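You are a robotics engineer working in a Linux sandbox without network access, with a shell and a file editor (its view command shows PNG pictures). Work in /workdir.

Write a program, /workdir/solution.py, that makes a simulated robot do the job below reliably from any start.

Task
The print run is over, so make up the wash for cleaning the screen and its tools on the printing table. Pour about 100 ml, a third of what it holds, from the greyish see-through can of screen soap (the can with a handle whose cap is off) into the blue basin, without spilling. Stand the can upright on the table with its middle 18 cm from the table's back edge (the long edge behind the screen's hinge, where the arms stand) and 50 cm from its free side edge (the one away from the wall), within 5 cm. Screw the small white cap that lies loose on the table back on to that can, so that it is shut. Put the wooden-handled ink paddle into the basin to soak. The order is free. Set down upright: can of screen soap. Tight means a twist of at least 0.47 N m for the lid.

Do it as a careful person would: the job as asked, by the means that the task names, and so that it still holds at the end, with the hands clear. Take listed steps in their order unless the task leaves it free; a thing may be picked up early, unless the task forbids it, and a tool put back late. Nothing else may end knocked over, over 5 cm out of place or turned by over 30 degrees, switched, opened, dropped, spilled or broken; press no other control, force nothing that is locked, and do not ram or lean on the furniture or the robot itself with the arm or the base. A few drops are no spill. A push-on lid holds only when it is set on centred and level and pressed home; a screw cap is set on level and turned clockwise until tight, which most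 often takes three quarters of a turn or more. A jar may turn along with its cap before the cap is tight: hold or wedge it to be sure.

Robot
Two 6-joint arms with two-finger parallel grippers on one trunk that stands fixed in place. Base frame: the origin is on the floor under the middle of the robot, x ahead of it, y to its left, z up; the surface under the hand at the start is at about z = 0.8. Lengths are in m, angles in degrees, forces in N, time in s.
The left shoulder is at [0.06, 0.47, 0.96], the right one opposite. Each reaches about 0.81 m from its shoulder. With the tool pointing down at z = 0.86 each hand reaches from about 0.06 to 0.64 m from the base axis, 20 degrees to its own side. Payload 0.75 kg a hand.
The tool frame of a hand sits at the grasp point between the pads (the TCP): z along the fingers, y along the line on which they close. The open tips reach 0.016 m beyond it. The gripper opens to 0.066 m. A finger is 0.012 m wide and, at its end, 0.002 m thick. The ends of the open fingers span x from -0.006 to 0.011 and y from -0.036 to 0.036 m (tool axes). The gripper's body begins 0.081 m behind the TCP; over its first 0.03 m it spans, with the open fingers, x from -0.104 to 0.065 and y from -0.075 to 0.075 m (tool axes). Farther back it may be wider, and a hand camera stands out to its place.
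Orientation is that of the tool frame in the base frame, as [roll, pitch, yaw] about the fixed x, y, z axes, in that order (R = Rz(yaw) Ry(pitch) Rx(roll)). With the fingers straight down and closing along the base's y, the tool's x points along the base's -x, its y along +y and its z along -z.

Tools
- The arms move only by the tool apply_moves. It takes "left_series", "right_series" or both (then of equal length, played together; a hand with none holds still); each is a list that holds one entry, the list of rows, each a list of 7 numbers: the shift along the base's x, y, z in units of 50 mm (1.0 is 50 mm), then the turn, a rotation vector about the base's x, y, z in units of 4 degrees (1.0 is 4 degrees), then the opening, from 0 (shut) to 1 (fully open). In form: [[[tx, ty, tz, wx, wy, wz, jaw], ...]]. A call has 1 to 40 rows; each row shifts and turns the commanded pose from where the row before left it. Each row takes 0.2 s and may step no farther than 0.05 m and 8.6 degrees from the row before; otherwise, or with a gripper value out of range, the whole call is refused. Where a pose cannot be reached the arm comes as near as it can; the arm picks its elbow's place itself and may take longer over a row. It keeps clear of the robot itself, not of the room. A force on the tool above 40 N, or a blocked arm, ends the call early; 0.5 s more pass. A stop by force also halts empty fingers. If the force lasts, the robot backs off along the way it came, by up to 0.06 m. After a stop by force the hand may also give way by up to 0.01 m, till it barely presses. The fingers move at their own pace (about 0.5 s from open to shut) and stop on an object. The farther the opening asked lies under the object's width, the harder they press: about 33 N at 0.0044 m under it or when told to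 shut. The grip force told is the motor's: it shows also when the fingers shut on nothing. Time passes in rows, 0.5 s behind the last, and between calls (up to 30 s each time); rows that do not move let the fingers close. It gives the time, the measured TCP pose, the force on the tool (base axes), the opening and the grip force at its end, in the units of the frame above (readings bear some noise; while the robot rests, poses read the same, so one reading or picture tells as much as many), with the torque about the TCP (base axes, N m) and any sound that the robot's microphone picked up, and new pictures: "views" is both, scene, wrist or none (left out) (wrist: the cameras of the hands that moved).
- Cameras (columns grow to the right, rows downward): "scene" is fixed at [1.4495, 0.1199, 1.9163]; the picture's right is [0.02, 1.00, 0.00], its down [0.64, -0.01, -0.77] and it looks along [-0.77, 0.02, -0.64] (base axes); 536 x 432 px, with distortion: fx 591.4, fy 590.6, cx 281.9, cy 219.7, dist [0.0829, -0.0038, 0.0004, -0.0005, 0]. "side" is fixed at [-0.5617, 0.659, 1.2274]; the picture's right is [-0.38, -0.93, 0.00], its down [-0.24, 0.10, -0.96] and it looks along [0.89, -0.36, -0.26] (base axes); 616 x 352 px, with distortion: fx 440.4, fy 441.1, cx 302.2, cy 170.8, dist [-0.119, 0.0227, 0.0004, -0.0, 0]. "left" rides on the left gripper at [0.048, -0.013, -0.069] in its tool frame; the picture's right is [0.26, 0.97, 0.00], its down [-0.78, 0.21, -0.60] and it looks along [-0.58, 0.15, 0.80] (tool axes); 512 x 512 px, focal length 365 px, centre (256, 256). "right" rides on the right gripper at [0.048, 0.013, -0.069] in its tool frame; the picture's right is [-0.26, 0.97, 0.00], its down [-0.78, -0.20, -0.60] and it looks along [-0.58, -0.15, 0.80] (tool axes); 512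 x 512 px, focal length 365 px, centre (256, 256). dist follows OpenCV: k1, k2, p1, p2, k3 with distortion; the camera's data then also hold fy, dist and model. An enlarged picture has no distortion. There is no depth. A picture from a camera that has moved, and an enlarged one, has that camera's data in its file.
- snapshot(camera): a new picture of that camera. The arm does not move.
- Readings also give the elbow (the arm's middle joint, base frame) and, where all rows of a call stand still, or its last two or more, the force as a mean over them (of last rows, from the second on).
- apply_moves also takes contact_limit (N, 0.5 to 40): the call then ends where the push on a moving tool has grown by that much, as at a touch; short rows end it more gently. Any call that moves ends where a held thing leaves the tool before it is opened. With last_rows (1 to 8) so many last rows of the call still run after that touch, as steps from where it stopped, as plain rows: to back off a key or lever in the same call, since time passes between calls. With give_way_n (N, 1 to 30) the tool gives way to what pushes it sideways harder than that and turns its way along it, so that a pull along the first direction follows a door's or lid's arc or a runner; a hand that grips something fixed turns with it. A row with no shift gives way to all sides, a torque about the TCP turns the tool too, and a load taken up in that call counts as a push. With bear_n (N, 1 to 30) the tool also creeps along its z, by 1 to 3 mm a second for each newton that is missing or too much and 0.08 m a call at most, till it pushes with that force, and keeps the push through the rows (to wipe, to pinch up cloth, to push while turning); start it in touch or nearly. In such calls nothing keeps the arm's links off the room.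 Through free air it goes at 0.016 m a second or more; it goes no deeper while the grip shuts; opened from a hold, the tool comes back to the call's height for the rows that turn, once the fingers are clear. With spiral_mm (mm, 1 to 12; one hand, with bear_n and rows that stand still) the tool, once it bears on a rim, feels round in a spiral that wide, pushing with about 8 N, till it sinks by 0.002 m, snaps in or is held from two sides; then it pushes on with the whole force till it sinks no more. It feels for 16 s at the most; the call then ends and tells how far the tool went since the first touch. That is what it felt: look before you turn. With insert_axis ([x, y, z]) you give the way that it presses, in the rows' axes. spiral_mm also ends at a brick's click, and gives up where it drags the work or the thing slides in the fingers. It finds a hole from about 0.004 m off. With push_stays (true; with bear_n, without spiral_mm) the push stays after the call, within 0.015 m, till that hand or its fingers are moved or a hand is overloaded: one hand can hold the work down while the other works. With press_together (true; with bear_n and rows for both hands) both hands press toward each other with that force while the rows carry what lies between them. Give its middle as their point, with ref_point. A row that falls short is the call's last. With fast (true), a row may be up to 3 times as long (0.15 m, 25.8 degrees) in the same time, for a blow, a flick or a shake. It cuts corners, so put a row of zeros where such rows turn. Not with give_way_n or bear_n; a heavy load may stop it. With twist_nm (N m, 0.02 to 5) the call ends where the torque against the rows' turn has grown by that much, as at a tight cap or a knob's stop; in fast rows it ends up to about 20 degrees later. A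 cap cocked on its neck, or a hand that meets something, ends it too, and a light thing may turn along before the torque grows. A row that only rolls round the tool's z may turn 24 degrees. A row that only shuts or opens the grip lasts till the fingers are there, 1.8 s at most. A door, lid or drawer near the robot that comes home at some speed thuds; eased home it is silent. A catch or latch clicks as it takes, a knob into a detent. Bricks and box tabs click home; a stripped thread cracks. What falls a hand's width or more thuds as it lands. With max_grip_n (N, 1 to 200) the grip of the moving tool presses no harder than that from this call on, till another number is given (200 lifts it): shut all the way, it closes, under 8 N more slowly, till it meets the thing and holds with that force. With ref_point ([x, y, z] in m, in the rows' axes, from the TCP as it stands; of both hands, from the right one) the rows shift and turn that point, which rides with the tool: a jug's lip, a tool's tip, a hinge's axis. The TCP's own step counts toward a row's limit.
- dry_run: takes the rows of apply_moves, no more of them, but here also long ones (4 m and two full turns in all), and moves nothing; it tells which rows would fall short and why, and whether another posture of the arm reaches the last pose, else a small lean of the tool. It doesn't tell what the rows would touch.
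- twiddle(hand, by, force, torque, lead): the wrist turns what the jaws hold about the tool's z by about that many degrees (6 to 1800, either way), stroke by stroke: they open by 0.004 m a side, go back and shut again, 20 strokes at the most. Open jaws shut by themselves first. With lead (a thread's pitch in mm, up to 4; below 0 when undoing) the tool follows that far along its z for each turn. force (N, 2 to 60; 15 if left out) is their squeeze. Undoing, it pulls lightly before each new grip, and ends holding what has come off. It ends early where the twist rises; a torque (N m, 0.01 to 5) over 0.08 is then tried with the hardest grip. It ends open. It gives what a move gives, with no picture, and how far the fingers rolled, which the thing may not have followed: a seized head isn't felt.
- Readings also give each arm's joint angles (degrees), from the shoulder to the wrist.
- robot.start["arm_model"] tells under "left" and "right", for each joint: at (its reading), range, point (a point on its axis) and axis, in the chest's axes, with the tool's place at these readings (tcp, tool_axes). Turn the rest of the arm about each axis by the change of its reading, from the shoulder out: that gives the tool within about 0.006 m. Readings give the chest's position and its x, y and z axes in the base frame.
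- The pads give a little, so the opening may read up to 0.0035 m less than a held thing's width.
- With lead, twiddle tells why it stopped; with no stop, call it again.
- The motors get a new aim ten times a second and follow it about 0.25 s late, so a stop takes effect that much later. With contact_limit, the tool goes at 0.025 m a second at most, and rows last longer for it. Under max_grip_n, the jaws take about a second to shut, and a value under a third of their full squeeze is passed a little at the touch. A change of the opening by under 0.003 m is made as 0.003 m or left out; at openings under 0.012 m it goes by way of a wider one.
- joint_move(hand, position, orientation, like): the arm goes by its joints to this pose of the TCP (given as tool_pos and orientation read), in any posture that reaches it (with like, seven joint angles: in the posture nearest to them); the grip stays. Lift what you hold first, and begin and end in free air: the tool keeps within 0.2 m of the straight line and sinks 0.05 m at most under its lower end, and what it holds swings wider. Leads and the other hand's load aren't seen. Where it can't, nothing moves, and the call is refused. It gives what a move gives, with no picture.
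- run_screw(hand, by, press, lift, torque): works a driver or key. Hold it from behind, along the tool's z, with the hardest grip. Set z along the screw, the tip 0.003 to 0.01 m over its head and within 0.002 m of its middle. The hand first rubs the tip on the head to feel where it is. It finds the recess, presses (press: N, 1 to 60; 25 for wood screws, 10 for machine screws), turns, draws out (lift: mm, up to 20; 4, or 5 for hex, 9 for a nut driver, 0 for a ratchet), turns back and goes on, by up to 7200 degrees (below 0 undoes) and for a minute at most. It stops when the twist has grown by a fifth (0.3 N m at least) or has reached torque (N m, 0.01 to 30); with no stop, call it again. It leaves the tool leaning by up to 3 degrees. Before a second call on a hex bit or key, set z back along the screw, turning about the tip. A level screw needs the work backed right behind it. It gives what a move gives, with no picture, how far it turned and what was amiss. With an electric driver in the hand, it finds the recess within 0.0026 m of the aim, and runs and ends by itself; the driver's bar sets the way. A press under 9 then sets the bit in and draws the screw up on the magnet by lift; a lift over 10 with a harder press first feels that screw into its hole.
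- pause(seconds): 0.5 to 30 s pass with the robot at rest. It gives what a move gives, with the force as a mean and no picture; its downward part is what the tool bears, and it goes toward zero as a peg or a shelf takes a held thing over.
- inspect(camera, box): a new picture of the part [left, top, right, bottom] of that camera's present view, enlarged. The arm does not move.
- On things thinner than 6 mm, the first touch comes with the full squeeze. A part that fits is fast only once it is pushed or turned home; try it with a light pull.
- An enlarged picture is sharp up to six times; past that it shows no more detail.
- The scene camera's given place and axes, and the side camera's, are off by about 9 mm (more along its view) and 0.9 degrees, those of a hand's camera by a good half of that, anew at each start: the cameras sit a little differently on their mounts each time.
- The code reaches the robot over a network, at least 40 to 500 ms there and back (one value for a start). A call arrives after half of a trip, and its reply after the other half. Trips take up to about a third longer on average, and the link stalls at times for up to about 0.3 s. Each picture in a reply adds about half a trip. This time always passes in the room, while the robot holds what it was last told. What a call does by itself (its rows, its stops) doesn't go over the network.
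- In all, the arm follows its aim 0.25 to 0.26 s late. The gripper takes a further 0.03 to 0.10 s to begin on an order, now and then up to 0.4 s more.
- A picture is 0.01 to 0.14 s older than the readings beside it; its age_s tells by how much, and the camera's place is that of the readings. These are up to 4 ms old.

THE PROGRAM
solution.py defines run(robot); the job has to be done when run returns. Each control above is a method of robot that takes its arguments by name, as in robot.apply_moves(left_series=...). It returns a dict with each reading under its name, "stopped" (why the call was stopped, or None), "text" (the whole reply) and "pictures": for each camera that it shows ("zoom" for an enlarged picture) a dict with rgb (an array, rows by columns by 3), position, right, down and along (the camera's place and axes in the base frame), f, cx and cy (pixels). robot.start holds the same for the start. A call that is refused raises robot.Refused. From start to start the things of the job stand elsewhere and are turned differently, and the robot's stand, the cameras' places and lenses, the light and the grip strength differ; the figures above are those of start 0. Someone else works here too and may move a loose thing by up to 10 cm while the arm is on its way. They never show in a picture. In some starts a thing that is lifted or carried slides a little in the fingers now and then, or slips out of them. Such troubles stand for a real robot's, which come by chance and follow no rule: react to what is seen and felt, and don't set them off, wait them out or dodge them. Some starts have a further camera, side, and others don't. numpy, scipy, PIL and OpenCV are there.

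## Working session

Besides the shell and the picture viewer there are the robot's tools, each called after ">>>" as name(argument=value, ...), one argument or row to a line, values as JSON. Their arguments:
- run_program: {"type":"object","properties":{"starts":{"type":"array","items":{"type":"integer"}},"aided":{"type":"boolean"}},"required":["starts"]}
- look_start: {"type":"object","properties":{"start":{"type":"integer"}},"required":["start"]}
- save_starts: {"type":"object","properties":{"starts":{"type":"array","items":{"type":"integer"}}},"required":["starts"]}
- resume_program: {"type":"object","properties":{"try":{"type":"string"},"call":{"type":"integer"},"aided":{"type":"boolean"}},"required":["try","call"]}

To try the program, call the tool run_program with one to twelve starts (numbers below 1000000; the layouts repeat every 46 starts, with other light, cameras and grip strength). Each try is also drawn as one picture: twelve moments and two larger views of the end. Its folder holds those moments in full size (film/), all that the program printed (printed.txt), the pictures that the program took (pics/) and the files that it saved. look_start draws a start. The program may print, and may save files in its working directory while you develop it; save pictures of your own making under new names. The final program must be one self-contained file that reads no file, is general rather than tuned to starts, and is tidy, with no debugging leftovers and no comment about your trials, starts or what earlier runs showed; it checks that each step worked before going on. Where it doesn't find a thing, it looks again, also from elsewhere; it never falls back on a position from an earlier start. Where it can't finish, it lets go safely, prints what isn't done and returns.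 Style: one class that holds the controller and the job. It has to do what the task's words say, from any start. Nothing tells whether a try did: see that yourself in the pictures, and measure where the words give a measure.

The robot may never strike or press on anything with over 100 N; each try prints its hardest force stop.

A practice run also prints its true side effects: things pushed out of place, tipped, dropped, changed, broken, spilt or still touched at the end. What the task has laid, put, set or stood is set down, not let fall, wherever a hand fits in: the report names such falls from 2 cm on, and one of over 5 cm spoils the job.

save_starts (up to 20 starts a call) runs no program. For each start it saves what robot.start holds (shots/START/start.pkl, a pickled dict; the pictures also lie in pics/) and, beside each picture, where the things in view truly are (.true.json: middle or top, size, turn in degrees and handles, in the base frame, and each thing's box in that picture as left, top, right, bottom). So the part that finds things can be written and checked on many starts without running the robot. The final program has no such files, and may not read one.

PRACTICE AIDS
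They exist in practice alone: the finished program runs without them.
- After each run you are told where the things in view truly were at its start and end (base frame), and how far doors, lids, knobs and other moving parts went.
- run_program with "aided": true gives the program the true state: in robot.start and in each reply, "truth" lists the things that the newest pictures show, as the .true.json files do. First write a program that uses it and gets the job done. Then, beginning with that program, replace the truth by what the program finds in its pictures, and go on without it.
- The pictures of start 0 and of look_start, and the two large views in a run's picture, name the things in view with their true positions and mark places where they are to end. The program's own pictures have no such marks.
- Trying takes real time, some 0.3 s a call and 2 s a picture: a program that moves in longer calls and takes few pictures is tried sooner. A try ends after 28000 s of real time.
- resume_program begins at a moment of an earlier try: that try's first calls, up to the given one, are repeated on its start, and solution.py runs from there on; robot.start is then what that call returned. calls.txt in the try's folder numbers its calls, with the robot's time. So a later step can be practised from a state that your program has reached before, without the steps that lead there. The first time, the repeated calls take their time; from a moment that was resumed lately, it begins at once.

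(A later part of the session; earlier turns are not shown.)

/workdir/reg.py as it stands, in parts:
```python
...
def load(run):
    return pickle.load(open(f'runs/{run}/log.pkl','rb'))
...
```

```bash
cd /workdir && cat src/b_motion.py dev.py e7.py
```

```text
class WashJob:
    def __init__(self, robot):
        self.robot = robot
        self.state = dict(robot.start)
        self.aim = {hand: self.reading(hand) for hand in SIDE}
        self.jaw = {hand: 1.0 for hand in SIDE}
        self.error = {hand: (np.zeros(3), np.eye(3)) for hand in SIDE}
        self.mount = {hand: None for hand in SIDE}
        self.map = self.basin = self.can = None
        self.back_edge, self.side_edge = PLATFORM_EDGE, None
        self.done = []

    # ---- moving ----

    def call(self, name, **arguments):
        reply = getattr(self.robot, name)(**arguments)
        self.state.update(reply)
        return reply

    def reading(self, hand):
        angles = self.state[hand + "_orientation"]
        return np.array(self.state[hand + "_tool_pos"]), Rotation.from_euler("xyz", angles, degrees=True).as_matrix()

    def width(self, hand):
        return self.state[hand + "_gripper_width"]

    def joints(self, hand):
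        return np.delete(self.state[hand + "_joint angles"], 2) * [-SIDE[hand], 1, 1, -SIDE[hand], 1, -SIDE[hand]]

    def as_true(self, hand, pose):
        shift, swing = self.error[hand]
        return pose[0] + shift, swing @ pose[1]

    def as_read(self, hand, pose):
        shift, swing = self.error[hand]
        return pose[0] - shift, swing.T @ pose[1]

    def where(self, hand):
        return self.as_true(hand, self.reading(hand))

    def margin(self, hand, p, R):
        return joint_margin(joints_for(hand, *self.as_read(hand, (p, R))))

    def way_margin(self, hand, p, R):
        """The least margin along ways (poses on the last axis); negative where a joint would have to jump."""
        q = joints_for(hand, *self.as_read(hand, (p, R)))
        return np.where(np.abs(np.diff(q, axis=-2)).max((-1, -2)) < 60, joint_margin(q).min(-1), -1.0)

    def room(self, points, can=True):
        """The least distance of points (on the last axis) from the table, its clutter, the basin and the can."""
        height = points[..., 2] - TABLE_Z
        free = height - np.where(points[..., 0] > self.back_edge + FREE_DEPTH, 0.07, 0.012)
        free = np.minimum(free, np.maximum(height - 0.06, points[..., 0] - PLATFORM_EDGE))
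        posts = [(self.basin, BASIN_RADIUS, BASIN_HEIGHT)]
        if can and self.can is not None:
            posts += [(self.can.place, 0.055, CAN_HEIGHT), (self.can.place + 0.055 * heading(self.can.yaw), 0.02, 0.145)]
        for place, radius, top in posts:
            if place is not None:
                free = np.minimum(free, np.maximum(height - top, span(points, place) - radius))
        return free.min(-1)

    def play(self, hand, aims, rest=0, **options):
        """Command one row for each aim (in the readings' frame). True if nothing ended it early."""
        rows, (p, R) = [], self.aim[hand]
        for p_next, R_next in aims:
            rows.append([*map(float, (p_next - p) / 0.05), *map(float, turn_of(R_next @ R.T) / 4), self.jaw[hand]])
            p, R = p_next, R_next
        rows += [[0.0] * 6 + [self.jaw[hand]]] * rest
        for start in range(0, len(rows), 40):
            reply = self.call("apply_moves", **{hand + "_series": [rows[start:start + 40]]}, **options)
            if reply["stopped"] or "out of reach" in reply["text"]:
                self.aim[hand] = self.reading(hand)
                return False
        self.aim[hand] = p, R
        return True

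    def follow(self, hand, poses, step=0.025, step_turn=6.0, **options):
        """Go straight from pose to pose."""
        aims = [self.aim[hand]]
        for pose in poses:
            aims += between(aims[-1], self.as_read(hand, pose), step, step_turn)
        return self.play(hand, aims[1:], **options)

    def shift(self, hand, by, **options):
        p, R = self.as_true(hand, self.aim[hand])
        return self.follow(hand, [(p + by, R)], **options)

    def travel(self, hand, pose, rest=0):
        """Take an empty or lightly loaded hand to a pose by turning its joints evenly, arching over things."""
        start, end = self.joints(hand), joints_for(hand, *self.as_read(hand, pose))
        if joint_margin(end) < -3:
            raise Trouble(f"the {hand} arm cannot reach a place")
        shares = np.linspace(0, 1, int(np.abs(end - start).max()) + 12)[:, None]
        hump = np.minimum(1, 3.5 * np.sin(np.pi * shares))
        best = None
        for arch in (0, 4, 8, 12, 18, 25, 35):
            p, R = pose_for(hand, start + shares * (end - start) - arch * hump * [0, 1, 0, 0, 0, 0])
            room = self.room(in_pose(*self.as_true(hand, (p, R)), HAND_POINTS))
            spare = (room - np.minimum(0.04, min(room[0], room[-1]) - 0.003)).min()
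            if best is None or spare > best[0]:
                best = spare, list(zip(p, R))
            if spare >= 0:
                break
        aims, way = [self.aim[hand]], best[1]
        for now, following in zip(way, way[1:] + [None]):
            if following is None or len(between(aims[-1], following, 0.04, 8.0)) > 1:
                aims += between(aims[-1], now, 0.04, 8.0)
        if not self.play(hand, aims[1:], rest=rest):
            raise Trouble(f"the {hand} arm was stopped on its way")

    def settle(self, hand, pose, within=0.0015, tries=3):
        """Take out what sag and friction leave between the hand and a pose."""
        for _ in range(tries):
            p, R = self.where(hand)
            miss, swing = pose[0] - p, turn_of(pose[1] @ R.T)
            if np.linalg.norm(miss) < within and np.linalg.norm(swing) < 1.0:
                break
            p, R = self.as_true(hand, self.aim[hand])
            self.follow(hand, [(p + 0.8 * miss, turn(0.8 * swing) @ R)], rest=1)

    def grip(self, hand, opening, **options):
        """Open or shut the fingers; gives the width at which they end."""
        self.jaw[hand] = float(np.clip(opening / OPENING, 0, 1))
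        self.play(hand, [], rest=4, **options)
        return self.width(hand)

    def park(self, hand):
        self.travel(hand, (np.array([0.27, 0.45 * SIDE[hand], 1.12]), attitude(0)))

    # ---- locating the hand cameras ----

    def picture(self, hand):
        """A picture of a hand camera, placed in the tool's axes, with its fingers masked."""
        cam = camera(self.call("snapshot", camera=hand)["pictures"][hand])
        p, R = self.reading(hand)
        cam = placed(cam, *(self.mount[hand] or (R.T @ (cam.p - p), R.T @ cam.R)))
        cam.hand, cam.reading, cam.width = hand, (p, R), self.width(hand)
        return self.masked(cam)

    @staticmethod
    def masked(cam):
        cam.clear = np.ones(cam.rgb.shape[:2], np.uint8)
        for side in (-1, 1):
            corners = finger_corners(side, cam.width)
            roots = corners[[0, 3]] + [0, side * 0.03, 0]
            outline = cv2.convexHull(project(cam, np.vstack([corners, roots])).astype(np.int32))
            cv2.fillConvexPoly(cam.clear, outline, 0)
        cam.clear = cv2.erode(cam.clear, np.ones((9, 9), np.uint8), borderValue=0)
        return cam

    def in_room(self, cam):
        p, R = self.as_true(cam.hand, cam.reading)
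        return placed(cam, p + R @ cam.p, R @ cam.R)

    def learn_error(self, cam):
        """From a located picture: how far its hand truly is from where it was read."""
        mount_p, mount_R = self.mount[cam.hand]
        R = cam.R @ mount_R.T
        self.error[cam.hand] = cam.p - R @ mount_p - cam.reading[0], R @ cam.reading[1].T

    def learn_mount(self, pictures):
        """Find how a camera sits on its hand from the outline of the open fingers."""
        cam = pictures[0]
        shade = blur(np.mean([np.log(c.rgb.mean(2) + 10) for c in pictures], 0).astype(np.float32), 0.8)
        points, onward = [], []
        for side in (-1, 1):
            root, near, far, far_root = finger_corners(side, OPENING)
            for a, b, first, last in ((root, near, 0.63, 0.97), (near, far, 0.3, 0.85), (far, far_root, 0.03, 0.53)):
                points += [a + t * (b - a) for t in np.linspace(first, last, 12)]
                onward += [side * (b - a) * 1e-3] * 12
        points, onward = np.array(points), np.array(onward)
        along = project(cam, points + onward) - project(cam, points)
        out = along[:, ::-1] * [-1, 1] / np.linalg.norm(along, axis=1)[:, None]
        shifts = np.mgrid[-16:17:2, -16:17:2, -16:17:2].reshape(3, -1).T * 1e-3
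        pixels = project(cam, points - shifts[:, None])
        contrast = np.clip(sample(shade, pixels + 4 * out) - sample(shade, pixels - 4 * out), -0.5, 0.5)
        x = np.r_[shifts[contrast.mean(1).argmax()], 0, 0, 0]
        for reach in (9, 5, 3):
            steps = np.arange(-reach, reach + 0.1, 0.25)
            probes = project(nudged(cam, x), points)[:, None] + out[:, None] * steps[:, None]
            rise = sample(shade, probes + 0.7 * out[:, None]) - sample(shade, probes - 0.7 * out[:, None])
            edge, sure = probes[np.arange(len(points)), rise.argmax(1)], rise.max(1) > 0.1
            spread = np.array([0.005] * 3 + [0.3] * 3)
            x = least_squares(lambda x: np.r_[2 * sure * ((project(nudged(cam, x), points) - edge) * out).sum(1), x / spread],
                              x, x_scale=spread, loss="soft_l1").x
        cam = nudged(cam, x)
        self.mount[cam.hand] = cam.p, cam.R

    def build_map(self, cams):
        """Fit the places of overlapping pictures to each other and keep their speckles as a map."""
        features = [table_features(cam) for cam in cams]
        links = []
        for a in range(len(cams)):
            for b in range(a):
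                i, j = match_features(features[a], features[b])
                keep = slice(None, None, len(i) // 60 + 1)
                if len(i) >= 25:
                    links.append((a, b, features[a].pixels[i[keep]], features[b].pixels[j[keep]]))
        spread = np.tile([0.005] * 3 + [4.0] * 3, len(cams))

        def misses(x):
            moved = [nudged(cam, part) for cam, part in zip(cams, x.reshape(-1, 6))]
            return [(project(moved[b], on_plane(moved[a], ua)) - ub).ravel() for a, b, ua, ub in links]

        x = np.zeros(len(spread))
        while links:
            x = least_squares(lambda x: np.concatenate(misses(x) + [x / spread]), x, x_scale=spread, max_nfev=20).x
            sizes = [np.sqrt(np.mean(miss**2)) for miss in misses(x)]
            if max(sizes) < 1.2:
                break
            del links[int(np.argmax(sizes))]
        linked = sorted({k for link in links for k in link[:2]})
        if {cams[k].hand for k in linked} != set(SIDE):
            raise Trouble("the hand cameras do not make out the table top")
        cams = [nudged(cam, part) for cam, part in zip(cams, x.reshape(-1, 6))]
        self.map = SimpleNamespace(words=np.vstack([features[k].words for k in linked]),
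                                   places=np.vstack([on_plane(cams[k], features[k].pixels) for k in linked]))
        for k in linked:
            self.learn_error(cams[k])
        return [cams[k] for k in linked]

    def look(self, hand):
        """A picture located on the map; where the table shows, it renews the hand's error."""
        cam = self.in_room(self.picture(hand))
        found = table_features(cam)
        i, j = match_features(found, self.map, reach=0.04)
        cam.located = False
        if len(i) >= 20:
            spread = np.array([0.004] * 3 + [1.5] * 3)
            x = np.zeros(6)
            for loss in ("linear", "soft_l1"):
                fit = least_squares(lambda x: np.r_[(project(nudged(cam, x), self.map.places[j]) - found.pixels[i]).ravel(),
                                                    x / spread], x, x_scale=spread, loss=loss)
                x = fit.x
            if np.median(np.abs(fit.fun)) < 1.5 and np.abs(x / spread).max() < 5:
                cam = nudged(cam, x)
                cam.located, cam.matches = True, len(i)
                self.learn_error(cam)
        return cam

    def view(self, hand, target, eyes, costs):
        """Look at a target from the cheapest of the camera places that the hand can take; None if there is none."""
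        mount_p, mount_R = self.mount[hand]
        pixel_ray = mount_R @ [0, -0.28, 0.96]
        across = np.cross(pixel_ray, [0, 1, 0]) / np.linalg.norm(np.cross(pixel_ray, [0, 1, 0]))
        k, roll = combinations(np.arange(len(eyes)), np.arange(0, 360, 15))
        sight = target - eyes[k]
        slope = np.degrees(np.arctan2(np.hypot(sight[:, 0], sight[:, 1]), sight[:, 2]))
        R = spin(bearing(sight)) @ nod(slope) @ spin(roll) @ np.array([across, np.cross(pixel_ray, across), pixel_ray])
        p = eyes[k] - R @ mount_p
        q = joints_for(hand, *self.as_read(hand, (p, R)))
        cost = costs[k] + np.abs(q - self.joints(hand)).max(1) / 400
        cost[(joint_margin(q) < 4) | (self.room(in_pose(p, R, HAND_POINTS)) < 0.03)] = np.inf
        if not np.isfinite(cost.min()):
            return None
        self.travel(hand, (p[cost.argmin()], R[cost.argmin()]), rest=3)
        return self.look(hand)

    def view_from(self, hand, target, side, slope, distance, leeway=(60, 25, 0.12)):
        """Look at a target from about a bearing, a slope over the level and a distance."""
        steps = combinations(np.linspace(-1, 1, 9), np.linspace(-1, 1, 5), np.linspace(0, 1, 3))
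        sides, slopes, distances = (mean + step * most for mean, step, most in zip((side, slope, distance), steps, leeway))
        eyes = target + distances[:, None] * (spin(sides) @ nod(90 - slopes))[..., 2]
        return self.view(hand, target, eyes, np.square(steps).sum(0))

    def close_up(self, cam, target, half):
        """An enlarged picture of what a hand camera, still in place, shows round a target."""
        size = cam.rgb.shape[0]
        reach = min(max(half * cam.f / np.linalg.norm(target - cam.p), 43), size / 2)
        middle = np.clip(project(cam, target), reach, size - reach)
        box = [int(v) for v in (*(middle - reach), *(middle + reach))]
        zoom = camera(self.call("inspect", camera=cam.hand, box=box)["pictures"]["zoom"])
        zoom.hand, zoom.width = cam.hand, cam.width
        pixels = np.dstack(np.meshgrid(np.arange(zoom.rgb.shape[1]), np.arange(zoom.rgb.shape[0])))
        zoom.clear = (sample(cam.clear, cam.c + (pixels - zoom.c) * cam.f / zoom.f) > 0.5).astype(np.uint8)
        return placed(zoom, cam.p, cam.R)

    def survey(self):
        """Look over the table with both hands; calibrate their cameras and map the table."""
        pictures = []
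        for hand in SIDE:
            self.park(hand)
        for hand, side in SIDE.items():
            taken = []
            for x, y, z, toward, lean in SURVEY:
                self.travel(hand, (np.array([x, side * y, z]), attitude(side * toward, lean)), rest=2)
                taken.append(self.picture(hand))
            self.learn_mount(taken)
            pictures += [self.in_room(self.masked(placed(cam, *self.mount[hand]))) for cam in taken]
            self.park(hand)
        return self.build_map(pictures)

import pickle, time as _time, traceback
np.set_printoptions(precision=4,suppress=True,linewidth=200)
class Dev(WashJob):
    def __init__(s,robot):
        s.log=[]; s.notes=[]; s.T={}; s.t0=_time.time()
        for t in robot.start.get('truth',[]): s.T[t['name'].split()[-1]]=t
        super().__init__(robot)
    def call(s,name,**a):
        r=super().call(name,**a); s.log.append((name,a,r))
        for t in r.get('truth',[]): s.T[t['name'].split()[-1]]=t
        extra=[l for l in r['text'].split('\n') if not l.startswith(('left_','right_','chest','time_s','left joints','right joints'))]
        if name not in('snapshot','inspect') and (extra or r['stopped']): s.note('  !',name,r['stopped'],extra)
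        return r
    def note(s,*a):
        s.notes.append('[%d %.0f] '%(len(s.log),s.state['time_s'])+' '.join(str(np.round(x,4)) if isinstance(x,(np.ndarray,float)) else str(x) for x in a))
    def look(s,hand):
        c=super().look(hand); s.log.append(('cam',None,c)) if False else None
        s.cams.append((len(s.log),c))
        s.note('look',hand,getattr(c,'matches',0),np.round(s.error[hand][0]*1e3,1),np.round(turn_of(s.error[hand][1]),1)); return c
    cams=[]
    def st(s,h,tag=''):
        S=s.state; s.note(tag,h,'p',s.where(h)[0],'lag',np.round((s.reading(h)[0]-s.aim[h][0])*1e3,1),np.round(turn_of(s.reading(h)[1]@s.aim[h][1].T),1),'F',S[h+'_ft_force'],'T',S[h+'_ft_torque'],'w',S[h+'_gripper_width'],S[h+'_finger_force'],'q',np.round(s.joints(h)).astype(int))
    def tr(s,n):
        t=s.T[n]; s.note('TRUE',n,t['centre'],t.get('yaw'),t.get('tilt'),{k:v for k,v in t.items() if k not in('name','centre','size','yaw','tilt','box')})
    def true_can(s):
        t=s.T['soap']; return at_height(np.array(t['centre'])-0.0145*heading(t['yaw']),0),t['yaw']
    def zoom(s,cam,P,half):
        pic=s.robot.start['pictures'].get(cam) or s.pics0[cam]; c=camera(pic); u,v=project(c,np.array(P)); H,W=c.rgb.shape[:2]
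        hw=min(half*c.f/np.linalg.norm(P-c.p),W/2-1); hh=hw*H/W; u=np.clip(u,hw,W-hw); v=np.clip(v,hh,H-hh)
        return s.call('inspect',camera=cam,box=[int(u-hw),int(v-hh),int(u+hw),int(v+hh)])
    def dump(s):
        open('notes.txt','w').write('\n'.join(s.notes)+'\n')
        pickle.dump(dict(log=s.log,cams=s.cams,start=s.robot.start,vars={k:v for k,v in vars(s).items() if k not in('robot','log','notes','cams')}),open('log.pkl','wb'))
def run(robot):
    s=Dev(robot)
    try: experiment(s)
    except Exception: s.note(traceback.format_exc()); print(traceback.format_exc()[-700:])
    s.dump()
def aid(s):
    s.basin=at_height(np.array(s.T['basin']['centre']),0); k=s.T['table']['top']; s.back_edge=k[0]-0.125; s.side_edge=k[1]-0.6
    p,y=s.true_can(); s.can=SimpleNamespace(place=p,yaw=y)
def experiment(s):
    aid(s); s.views=s.survey(); h='left'; s.zs=[]
    axis,yaw=s.true_can(); lean=80; az=-75; b=s.basin
    def level(tag):
        s.call('snapshot',camera='left'); axis,yaw=s.true_can(); s.can=SimpleNamespace(place=axis,yaw=yaw); s.tr('soap')
        t=at_height(axis,0.045); c=s.view_from('right',t,-120,22,0.2); z=s.close_up(c,t,0.07); s.zs.append((tag,axis,yaw,c,z))
        c=s.view_from('right',b,-100,60,0.36,(40,20,0.2)); z=s.close_up(c,b,0.16); s.zs.append(('pool',b,0,c,z)); s.st('right','pool'); s.note(c.p)
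    level('full')
    R=attitude(az,lean,180); p=at_height(axis,0.150)-0.005*R[:,2]
    s.note('room',s.room(in_pose(p,R,BODY_POINTS),can=False),s.margin(h,p,R))
    s.travel(h,(p+0.08*UP,R)); s.follow(h,[(p+0.04*UP,R)],rest=2); s.look(h)
    s.follow(h,[(p,R)],step=0.012,rest=1); s.settle(h,(p,R)); s.st(h); s.look(h)
    s.grip(h,0); s.st(h,'shut'); s.look(h); s.tr('soap')
    az=-65
    def P(t): return at_height(b-0.02*heading(az+90),0.025+max(0.205,0.14+0.16*np.cos(np.radians(t))+0.04*np.sin(np.radians(t)))),turn(-t*heading(az))@attitude(az,lean,180)
    for T,n in((91,7),(93,3),(95,3),(97,3),(99,3)):
        s.shift(h,0.2*UP,step=0.02); s.follow(h,[P(0)]+[P(x) for x in np.linspace(0,T-6,8)[1:]]); s.follow(h,[P(T)],step_turn=2); s.note('--',T)
        for i in range(n):
            if n==3: s.call('pause',seconds=2.5)
            s.zoom('scene',b+0.03*UP,0.2); s.note('t')
            if n==7: s.call('pause',seconds=1)
        s.call('snapshot',camera='left'); s.call('snapshot',camera='right'); s.tr('soap')
        s.follow(h,[P(x) for x in range(80,-1,-10)]+[(p+0.2*UP,R),(p+0.04*UP,R)],rest=1); s.shift(h,-0.04*UP,step=0.008,rest=2)
        level(T)
    s.grip(h,0.066); s.shift(h,0.1*UP)
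```

```bash
cd /workdir && cat runs/011_start14/notes.txt | cut -c1-260; ls runs/011_start14 runs/011_start14/pics | head -80; cat runs/011_start14/printed.txt | tail -20 | cut -c1-600
```

```text
[21 27] TRUE soap [0.532, -0.022, 0.881] -62.0 0 {'foot_top_z': [0.8, 0.963]}
[23 34] look right 88 [10.4 -4.9  6.4] [ 2.9  4.9 -6.2]
[27 47] look right 252 [ 2.2 -4.8  5. ] [ 4.3  7.5 -2.6]
[28 47] pool right p [0.321  0.1935 1.023 ] lag [ 1.6 -2.5 -6.8] [-1.4  1.   0. ] F [-3.2, -10.3, 2.0] T [-0.36, 0.24, -0.07] w 0.066 0.1 q [  70   42   52  -10   26 -141]
[28 47] [0.3412 0.1333 1.0861]
[28 47] room 0.0505 23.6622
[31 54] look left 382 [ 0.9 -1.5 -0.3] [ 0.9 -1.2 -0.8]
[35 60]  left p [ 0.523  -0.0043  0.9499] lag [-3.2  2.7 -7.2] [1.5 1.2 1. ] F [-13.2, 9.5, 4.9] T [0.3, -0.02, 0.2] w 0.066 0.0 q [ -35   42   81 -113   43  -53]
[36 60] look left 206 [ 1.2 -1.7  0.6] [ 0.8 -1.2 -0.7]
[37 62] shut left p [ 0.5236 -0.0046  0.951 ] lag [-2.9  2.6 -7. ] [1.6 1.3 0.9] F [-9.6, 7.3, 1.7] T [-0.3, 0.02, -0.17] w 0.0312 33.6 q [ -35   42   80 -113   43  -54]
[38 62] look left 157 [ 1.2 -1.8  0.4] [ 0.8 -1.2 -0.7]
[38 62] TRUE soap [0.531, -0.022, 0.882] -62.0 1 {'foot_top_z': [0.8, 0.964]}
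[42 77] -- 91
[43 77] t
[45 78] t
[47 80] t
[49 82] t
[51 84] t
[53 86] t
[55 88] t
[58 89] TRUE soap [0.32, 0.426, 1.028] -65.0 90 {'foot_top_z': [0.971, 1.084]}
[62 102] TRUE soap [0.535, -0.019, 0.882] -59.0 1 {'foot_top_z': [0.799, 0.964]}
[65 114] look right 125 [ 8.7 -7.1  4.5] [ 4.5  4.3 -6.5]
[69 126] look right 287 [ 1.8 -5.2  5. ] [ 4.4  7.5 -2.6]
[70 126] pool right p [0.3204 0.194  1.0257] lag [-0.3 -3.8 -6. ] [-1.4  0.8  0.1] F [-3.1, -12.0, 2.0] T [-0.37, 0.28, -0.08] w 0.066 0.0 q [  70   43   49   -9   30 -142]
[70 126] [0.3415 0.1355 1.0902]
[72 138]   ! apply_moves stopped in row 38 (left hand): the held thing left the tool; the commanded pose is now the measured one ['stopped in row 38 (left hand): the held thing left the tool; the commanded pose is now the measured one']
[73 141] -- 93
[75 144] t
[77 148] t
[79 151] t
[81 151] TRUE soap [0.39, 0.453, 0.847] -83.0 90 {'foot_top_z': [0.803, 0.891]}
[85 164] TRUE soap [0.39, 0.453, 0.847] -83.0 90 {'foot_top_z': [0.803, 0.891]}
[85 164] Traceback (most recent call last):
  File "solution.py", line 572, in run
    try: experiment(s)
         ~~~~~~~~~~^^^
  File "solution.py", line 601, in experiment
    level(T)
    ~~~~~^^^
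  File "solution.py", line 583, in level
    t=at_height(axis,0.045); c=s.view_from('right',t,-120,22,0.2); z=s.close_up(c,t,0.07); s.zs.append((tag,axis,yaw,c,z))
                                                                     ~~~~~~~~~~^^^^^^^^^^
  File "solution.py", line 512, in close_up
    size = cam.rgb.shape[0]
           ^^^^^^^
AttributeError: 'NoneType' object has no attribute 'rgb'

runs/011_start14:
calls.txt
film
film.png
log.pkl
notes.txt
pics
printed.txt
solution.py

runs/011_start14/pics:
000_left.json
000_left.png
000_right.json
000_right.png
000_scene.json
000_scene.png
000_side.json
000_side.png
004_left.json
004_left.png
007_left.json
007_left.png
009_left.json
009_left.png
011_left.json
011_left.png
015_right.json
015_right.png
017_right.json
017_right.png
020_right.json
020_right.png
022_right.json
022_right.png
025_left.json
025_left.png
028_right.json
028_right.png
029_zoom.json
029_zoom.png
033_right.json
033_right.png
034_zoom.json
034_zoom.png
038_left.json
038_left.png
044_left.json
044_left.png
046_left.json
046_left.png
053_zoom.json
053_zoom.png
055_zoom.json
055_zoom.png
058_zoom.json
058_zoom.png
060_zoom.json
060_zoom.png
062_zoom.json
062_zoom.png
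065_zoom.json
065_zoom.png
067_zoom.json
067_zoom.png
069_left.json
069_left.png
070_right.json
070_right.png
075_left.json
075_left.png
079_right.json
079_right.png
080_zoom.json
080_zoom.png
084_right.json
084_right.png
085_zoom.json
085_zoom.png
092_zoom.json
Traceback (most recent call last):
  File "solution.py", line 572, in run
    try: experiment(s)
         ~~~~~~~~~~^^^
  File "solution.py", line 601, in experiment
    level(T)
    ~~~~~^^^
  File "solution.py", line 583, in level
    t=at_height(axis,0.045); c=s.view_from('right',t,-120,22,0.2); z=s.close_up(c,t,0.07); s.zs.append((tag,axis,yaw,c,z))
                                                                     ~~~~~~~~~~^^^^^^^^^^
  File "solution.py", line 512, in close_up
    size = cam.rgb.shape[0]
           ^^^^^^^
AttributeError: 'NoneType' object has no attribute 'rgb'
```

```bash
cd /workdir && cat mont.py lib.py; cat runs/011_start14/calls.txt | cut -c1-200 | tail -50; python3 mont.py v/a.png 4 400 runs/011_start14/pics/029_zoom.png runs/011_start14/pics/080_zoom.png runs/011_start14/pics/034_zoom.png runs/011_start14/pics/085_zoom.png runs/011_start14/pics/046_left.png runs/011_start14/pics/069_left.png runs/011_start14/pics/070_right.png runs/011_start14/pics/075_left.png runs/011_start14/pics/053_zoom.png runs/011_start14/pics/058_zoom.png runs/011_start14/pics/067_zoom.png runs/011_start14/pics/092_zoom.png
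```

```text
import cv2,numpy as np,sys
def mont(files,out,cols=3,w=None,labels=None):
    ims=[cv2.imread(f) if isinstance(f,str) else f for f in files]
    w=w or max(i.shape[1] for i in ims)
    ims=[cv2.resize(i,(w,int(i.shape[0]*w/i.shape[1])),interpolation=cv2.INTER_AREA if w<i.shape[1] else cv2.INTER_CUBIC) for i in ims]
    h=max(i.shape[0] for i in ims)
    rows=(len(ims)+cols-1)//cols
    M=np.zeros((rows*h,cols*w,3),np.uint8)
    for k,i in enumerate(ims):
        M[k//cols*h:k//cols*h+i.shape[0],k%cols*w:k%cols*w+w]=i
        if labels: cv2.putText(M,str(labels[k]),(k%cols*w+4,k//cols*h+16),0,0.5,(0,255,255),1)
    cv2.imwrite(out,M)
if __name__=='__main__':
    out=sys.argv[1];cols=int(sys.argv[2]);w=int(sys.argv[3]);f=sys.argv[4:]
    mont(f,out,cols,w,['/'.join(x.split('/')[-3::2]) for x in f])
import numpy as np, cv2, pickle, json
from scipy.spatial.transform import Rotation as Rot
def rpy(o): return Rot.from_euler('xyz',o,degrees=True).as_matrix()
def proj(c,P):
    P=np.atleast_2d(P)-np.array(c['position'])
    z=P@np.array(c['along']); x=P@np.array(c['right'])/z; y=P@np.array(c['down'])/z
    if 'dist' in c:
        k1,k2,p1,p2,k3=c['dist']; r=x*x+y*y; g=1+k1*r+k2*r*r+k3*r**3
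        x,y=x*g+2*p1*x*y+p2*(r+2*x*x), y*g+p1*(r+2*y*y)+2*p2*x*y
    return np.c_[c['cx']+c['f']*x, c['cy']+c.get('fy',c['f'])*y]
import glob
def truth(s):
    t={}
    for fn in glob.glob(f'shots/{s}/pics/*.true.json'):
        t.update({x['name'].split()[-1]:x for x in json.load(open(fn))['things']})
    return t
def start(s): return pickle.load(open(f'shots/{s}/start.pkl','rb'))
def ortho(c,x0,x1,y0,y1,res,z=0.8):
    X,Y=np.meshgrid(np.arange(x0,x1-1e-9,res),np.arange(y0,y1-1e-9,res),indexing='ij')
    P=np.c_[X.ravel(),Y.ravel(),np.full(X.size,z)]
    uv=proj(c,P).astype(np.float32).reshape(*X.shape,2)
    h,w=c['rgb'].shape[:2]
    ok=(uv[...,0]>0)&(uv[...,0]<w-1)&(uv[...,1]>0)&(uv[...,1]<h-1)&(((P-c['position'])@c['along']).reshape(X.shape)>0.02)
    return cv2.remap(c['rgb'],uv[...,0],uv[...,1],cv2.INTER_LINEAR),ok
36 59.7 s snapshot
37 62.0 s apply_moves
38 62.2 s snapshot
39 65.5 s apply_moves
40 74.1 s apply_moves
41 75.2 s apply_moves
42 76.7 s apply_moves
43 76.8 s inspect
44 78.5 s pause
45 78.6 s inspect
46 80.3 s pause
47 80.5 s inspect
48 82.1 s pause
49 82.3 s inspect
50 83.9 s pause
51 84.1 s inspect
52 85.8 s pause
53 85.9 s inspect
54 87.6 s pause
55 87.7 s inspect
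56 89.4 s pause
57 89.5 s snapshot
58 89.7 s snapshot
59 98.4 s apply_moves
60 100.2 s apply_moves
61 102.5 s apply_moves
62 102.6 s snapshot
63 111.5 s apply_moves
64 113.5 s apply_moves
65 113.7 s snapshot
66 114.2 s inspect
67 123.1 s apply_moves
68 126.0 s apply_moves
69 126.1 s snapshot
70 126.7 s inspect
71 129.6 s apply_moves
72 138.3 s apply_moves
73 141.1 s apply_moves
74 144.3 s pause
75 144.4 s inspect
76 147.6 s pause
77 147.7 s inspect
78 150.9 s pause
79 151.0 s inspect
80 151.2 s snapshot
81 151.4 s snapshot
82 160.1 s apply_moves
83 162.2 s apply_moves
84 164.4 s apply_moves
85 164.5 s snapshot
```

View /workdir/v/a.png

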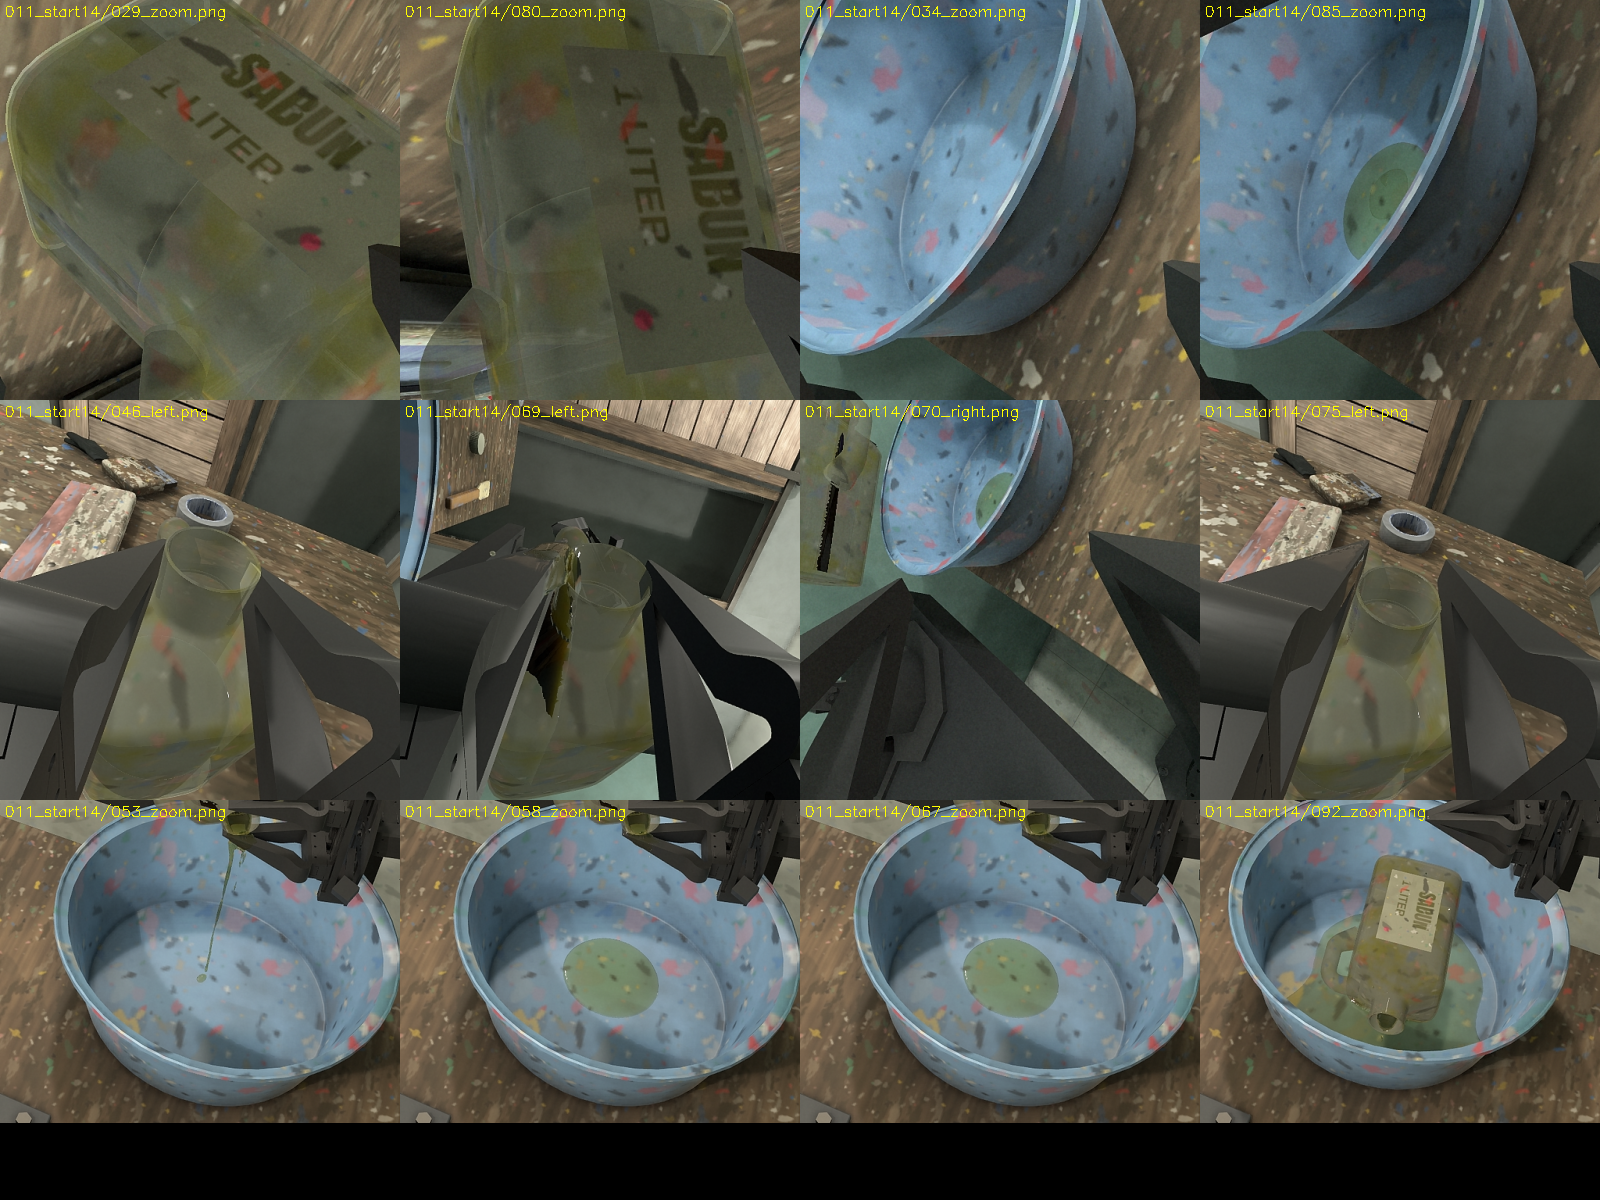

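```bash
cd /workdir && cat > q1.py <<'E'
import pickle,sys,numpy as np
from cur import *
for run in ('010_start30','011_start14'):
    L=pickle.load(open(f'runs/{run}/log.pkl','rb'))
    print(run)
    for k,(n,a,r) in enumerate(L['log']):
        t=[x for x in r.get('truth',[]) if 'soap' in x['name']]
        if k<30: continue
        if n in('apply_moves','pause') or t:
            R=Rotation.from_euler('xyz',r['left_orientation'],degrees=True).as_matrix() if 'left_orientation' in r else None
            if R is None: continue
            s=''
            if t: s=str(np.round(R.T@(np.array(t[0]['centre'])-r['left_tool_pos'])*1e3,1))+' '+str(t[0].get('tilt'))+' '+str(t[0]['yaw'])
            print(k+1,n,r['time_s'],r['left_tool_pos'],r['left_gripper_width'],r['left_finger_force'],np.round(R[2],2),s)
E
python3 q1.py; cat e6.py
```

```text
010_start30
32 apply_moves 49.1 [0.5129, 0.0811, 1.1139] 0.0294 33.2 [ 0.95  0.   -0.32] [-64.8 -10.4  33. ] 2 -38.0
34 apply_moves 52.8 [0.4131, 0.3133, 1.1137] 0.0294 33.3 [ 0.96 -0.01 -0.29] [-60.5 -10.8  34.1] 1 -29.0
36 apply_moves 57.0 [0.4065, 0.315, 1.1048] 0.0294 32.8 [ 0.71  0.66 -0.25] [-58.9  -7.1  32.9] 41 -37.0
39 apply_moves 60.5 [0.4055, 0.3141, 1.0547] 0.0294 32.4 [ 0.37  0.92 -0.15] [-58.4  -4.4  32.4] 67 -48.0
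42 apply_moves 63.2 [0.4066, 0.3146, 1.0303] 0.0294 32.9 [ 0.22  0.97 -0.11] [-58.4  -3.   31.7] 76 -54.0
45 apply_moves 65.8 [0.4063, 0.3145, 1.0267] 0.0294 32.8 [ 0.15  0.98 -0.09] [-59.   -1.9  31.6] 80 -57.0
48 apply_moves 68.5 [0.4059, 0.3148, 1.0281] 0.0294 33.0 [ 0.08  0.99 -0.07] [-59.2  -1.9  32.2] 84 -59.0
51 apply_moves 71.1 [0.4059, 0.3146, 1.027] 0.0294 32.9 [ 0.02  1.   -0.06] [-59.7  -0.7  31.7] 88 -62.0
54 apply_moves 73.8 [0.4057, 0.3147, 1.0276] 0.0294 32.3 [-0.02  1.   -0.04] [-59.4  -1.5  31.8] 90 -64.0
57 apply_moves 76.3 [0.4063, 0.3148, 1.0277] 0.0294 32.4 [-0.07  1.   -0.03] [-60.1  -0.9  31.6] 93 -66.0
60 apply_moves 79.0 [0.4068, 0.3148, 1.0284] 0.0294 32.6 [-0.12  0.99 -0.01] [-60.2  -0.3  31.4] 96 -68.0
63 apply_moves 81.7 [0.4065, 0.3148, 1.0286] 0.0294 32.2 [-0.18  0.98  0.01] [-60.5   0.4  31.5] 100 -70.0
66 apply_moves 84.3 [0.4066, 0.3151, 1.0294] 0.0294 32.7 [-0.22  0.97  0.02] [-61.1   0.3  30.9] 103 -72.0
69 apply_moves 89.9 [0.4114, 0.3172, 1.1144] 0.0294 32.5 [ 0.95 -0.01 -0.32] [-60.5 -11.3  34.9] 0 -30.0
72 apply_moves 95.3 [0.5068, 0.0929, 0.9895] 0.0291 31.8 [ 0.95 -0.04 -0.31] [-62.8 -13.7  33.1] 2 -36.0
74 apply_moves 98.9 [0.505, 0.0927, 0.9518] 0.0291 30.9 [ 0.95 -0.03 -0.31] [-62.2 -14.6  32.9] 2 -36.0
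75 apply_moves 101.0 [0.5051, 0.0928, 0.9518] 0.0661 0.1 [ 0.95 -0.03 -0.31] [-64.  -16.5  34.1] 0 -36.0
76 apply_moves 102.7 [0.4842, 0.1441, 0.9496] 0.0661 0.1 [ 0.95 -0.01 -0.32] [-44.3 -21.3  84.8] 0 -36.0
011_start14
32 apply_moves 56.5 [0.5242, -0.001, 0.95] 0.066 0.1 [ 0.98  0.02 -0.19] [-63.6  -2.9  34.8] 0 -62.0
33 apply_moves 57.5 [0.5209, -0.0022, 0.9484] 0.066 0.1 [ 0.98  0.03 -0.18] [-62.3  -7.   33.5] 0 -62.0
34 apply_moves 58.5 [0.5212, -0.0024, 0.9473] 0.066 0.1 [ 0.98  0.03 -0.17] [-61.3  -7.1  33. ] 0 -62.0
35 apply_moves 59.5 [0.5221, -0.0028, 0.9502] 0.066 0.0 [ 0.99  0.03 -0.16] [-64.7  -6.3  32.1] 0 -62.0
37 apply_moves 62.0 [0.5224, -0.0029, 0.9504] 0.0312 33.6 [ 0.99  0.03 -0.16] [-64.   -5.2  31.6] 1 -62.0
39 apply_moves 65.5 [0.5315, -0.0099, 1.1105] 0.0311 33.0 [ 0.98  0.06 -0.21] [-65.8  -4.4  33.5] 2 -62.0
40 apply_moves 74.1 [0.3823, 0.4773, 1.0459] 0.0307 32.7 [ 0.22  0.97 -0.06] [-71.2  -3.9  33.2] 75 -61.0
41 apply_moves 75.2 [0.3812, 0.4768, 1.0319] 0.0307 33.0 [ 0.09  1.   -0.04] [-72.1  -3.5  33.4] 84 -63.0
42 apply_moves 76.7 [0.3806, 0.477, 1.03] 0.0307 33.1 [-0.02  1.   -0.02] [-71.6  -3.   33.8] 90 -65.0
44 pause 78.5 [0.3806, 0.4769, 1.03] 0.0307 33.6 [-0.02  1.   -0.02] [-71.6  -3.1  33.7] 90 -65.0
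46 pause 80.3 [0.3807, 0.4769, 1.03] 0.0307 33.0 [-0.02  1.   -0.02] [-71.7  -3.2  33.6] 90 -65.0
48 pause 82.1 [0.3807, 0.4768, 1.0299] 0.0307 33.1 [-0.02  1.   -0.02] [-71.7  -3.1  33.5] 90 -65.0
50 pause 83.9 [0.3807, 0.4768, 1.0299] 0.0307 32.6 [-0.02  1.   -0.02] [-71.7  -3.1  33.5] 90 -65.0
52 pause 85.8 [0.3807, 0.4767, 1.0299] 0.0307 32.5 [-0.03  1.   -0.02] [-71.6  -3.3  33.4] 90 -65.0
54 pause 87.6 [0.3807, 0.4767, 1.0299] 0.0307 33.5 [-0.03  1.   -0.02] [-71.6  -3.2  33.6] 90 -65.0
56 pause 89.4 [0.3808, 0.4767, 1.0298] 0.0307 32.9 [-0.03  1.   -0.02] [-71.7  -3.2  33.5] 90 -65.0
59 apply_moves 98.4 [0.5273, -0.0003, 1.0977] 0.0291 32.9 [ 0.98  0.02 -0.2 ] [-83.   -6.2  36.8] 1 -60.0
60 apply_moves 100.2 [0.5246, -0.0009, 0.9817] 0.0291 33.2 [ 0.98  0.03 -0.2 ] [-80.8  -6.1  36.9] 1 -60.0
61 apply_moves 102.5 [0.5266, -0.0009, 0.9679] 0.0291 33.4 [ 0.99  0.03 -0.15] [-81.7  -5.3  32.7] 1 -59.0
63 apply_moves 111.5 [0.5273, 0.0002, 0.9677] 0.0291 32.5 [ 0.99  0.03 -0.15] [-81.4  -5.6  33.6] 0 -59.0
64 apply_moves 113.5 [0.5273, 0.0002, 0.9677] 0.0291 33.2 [ 0.99  0.03 -0.15] [-81.4  -5.6  33.6] 0 -59.0
67 apply_moves 123.1 [0.5274, 0.0004, 0.9676] 0.0291 32.8 [ 0.99  0.03 -0.15] [-82.3  -5.5  33.9] 0 -59.0
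68 apply_moves 126.0 [0.5274, 0.0003, 0.9676] 0.0291 33.0 [ 0.99  0.03 -0.15] [-82.3  -5.6  33.8] 0 -59.0
71 apply_moves 129.6 [0.5319, -0.0058, 1.1045] 0.0291 33.1 [ 0.97  0.06 -0.24] [-82.2  -6.7  39.2] 2 -60.0
72 apply_moves 138.3 [0.3827, 0.477, 1.0539] 0.0 25.8 [ 0.28  0.96 -0.07] [ -57.6 -196.4   39.2] 90 -83.0
73 apply_moves 141.1 [0.3823, 0.4768, 1.0341] 0.0 26.3 [-0.06  1.    0.  ] [  11.7 -186.8   24.3] 90 -83.0
74 pause 144.3 [0.382, 0.4764, 1.0337] 0.0 26.0 [-0.06  1.    0.01] [  12.8 -186.4   23.7] 90 -83.0
76 pause 147.6 [0.3816, 0.4762, 1.0334] 0.0 25.8 [-0.06  1.    0.01] [  13.6 -186.1   23.3] 90 -83.0
78 pause 150.9 [0.3815, 0.476, 1.0332] 0.0 26.6 [-0.06  1.    0.01] [  14.  -185.8   23.1] 90 -83.0
82 apply_moves 160.1 [0.5251, -0.0015, 1.1279] 0.0 25.8 [ 0.98  0.01 -0.17] [-359.     5.3 -418.1] 90 -83.0
83 apply_moves 162.2 [0.5248, -0.0009, 0.9914] 0.0 25.7 [ 0.98  0.01 -0.17] [-224.4    3.1 -441.2] 90 -83.0
84 apply_moves 164.4 [0.5247, -0.0019, 0.9498] 0.0 25.7 [ 0.98  0.01 -0.17] [-183.6    3.  -449.4] 90 -83.0
def experiment(s):
    s.views=s.survey(); h='left'
    axis,yaw=s.true_can(); lean=75; az=-72
    R=attitude(az,lean,180); p=at_height(axis,0.156)+0.003*R[:,0]*-1
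    s.travel(h,(p-0.07*R[:,2]+0.08*UP,R)); s.follow(h,[(p-0.06*R[:,2],R)],rest=2); s.look(h)
    s.follow(h,[(p,R)],step=0.012,rest=1); s.settle(h,(p,R)); s.st(h); s.look(h)
    s.grip(h,0); s.st(h,'shut'); s.look(h); s.tr('soap')
    s.shift(h,0.06*UP,step=0.012,rest=2); s.st(h,'up'); s.look(h); s.tr('soap')
    s.shift(h,0.14*UP,rest=2); s.st(h,'up'); s.look(h); s.tr('soap')
    b=np.array(s.T['basin']['centre']); az=-65
    def P(t): return at_height(b-0.03*heading(az+90),0.025+max(0.205,0.14+0.16*np.cos(np.radians(t))+0.04*np.sin(np.radians(t)))),turn(-t*heading(az))@attitude(az,lean,180)
    s.note(s.margin(h,[P(t) for t in range(0,111,10)]))
    s.follow(h,[P(0)],rest=2); s.look(h); s.tr('soap')
    prev=0
    for t in(45,70,80,84,88,91,94,97,100,103,106):
        s.follow(h,[P(x) for x in np.linspace(prev,t,5)[1:]],step_turn=4,rest=4); prev=t
        s.st(h,t); s.call('snapshot',camera='left'); s.zoom('scene',b+0.07*UP,0.2); s.tr('soap')
    s.follow(h,[P(x) for x in range(90,-1,-10)],rest=2); s.look(h); s.tr('soap'); s.zoom('scene',b,0.2)
    s.follow(h,[(p+0.2*UP,R),(p+0.04*UP,R)],rest=2); s.look(h); s.tr('soap')
    s.shift(h,-0.04*UP,step=0.005,rest=2); s.st(h); s.grip(h,0.066); s.follow(h,[(p-0.06*R[:,2],R)],rest=2); s.look(h); s.tr('soap')
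    s.zoom('side',at_height(axis,0.08),0.19)
```

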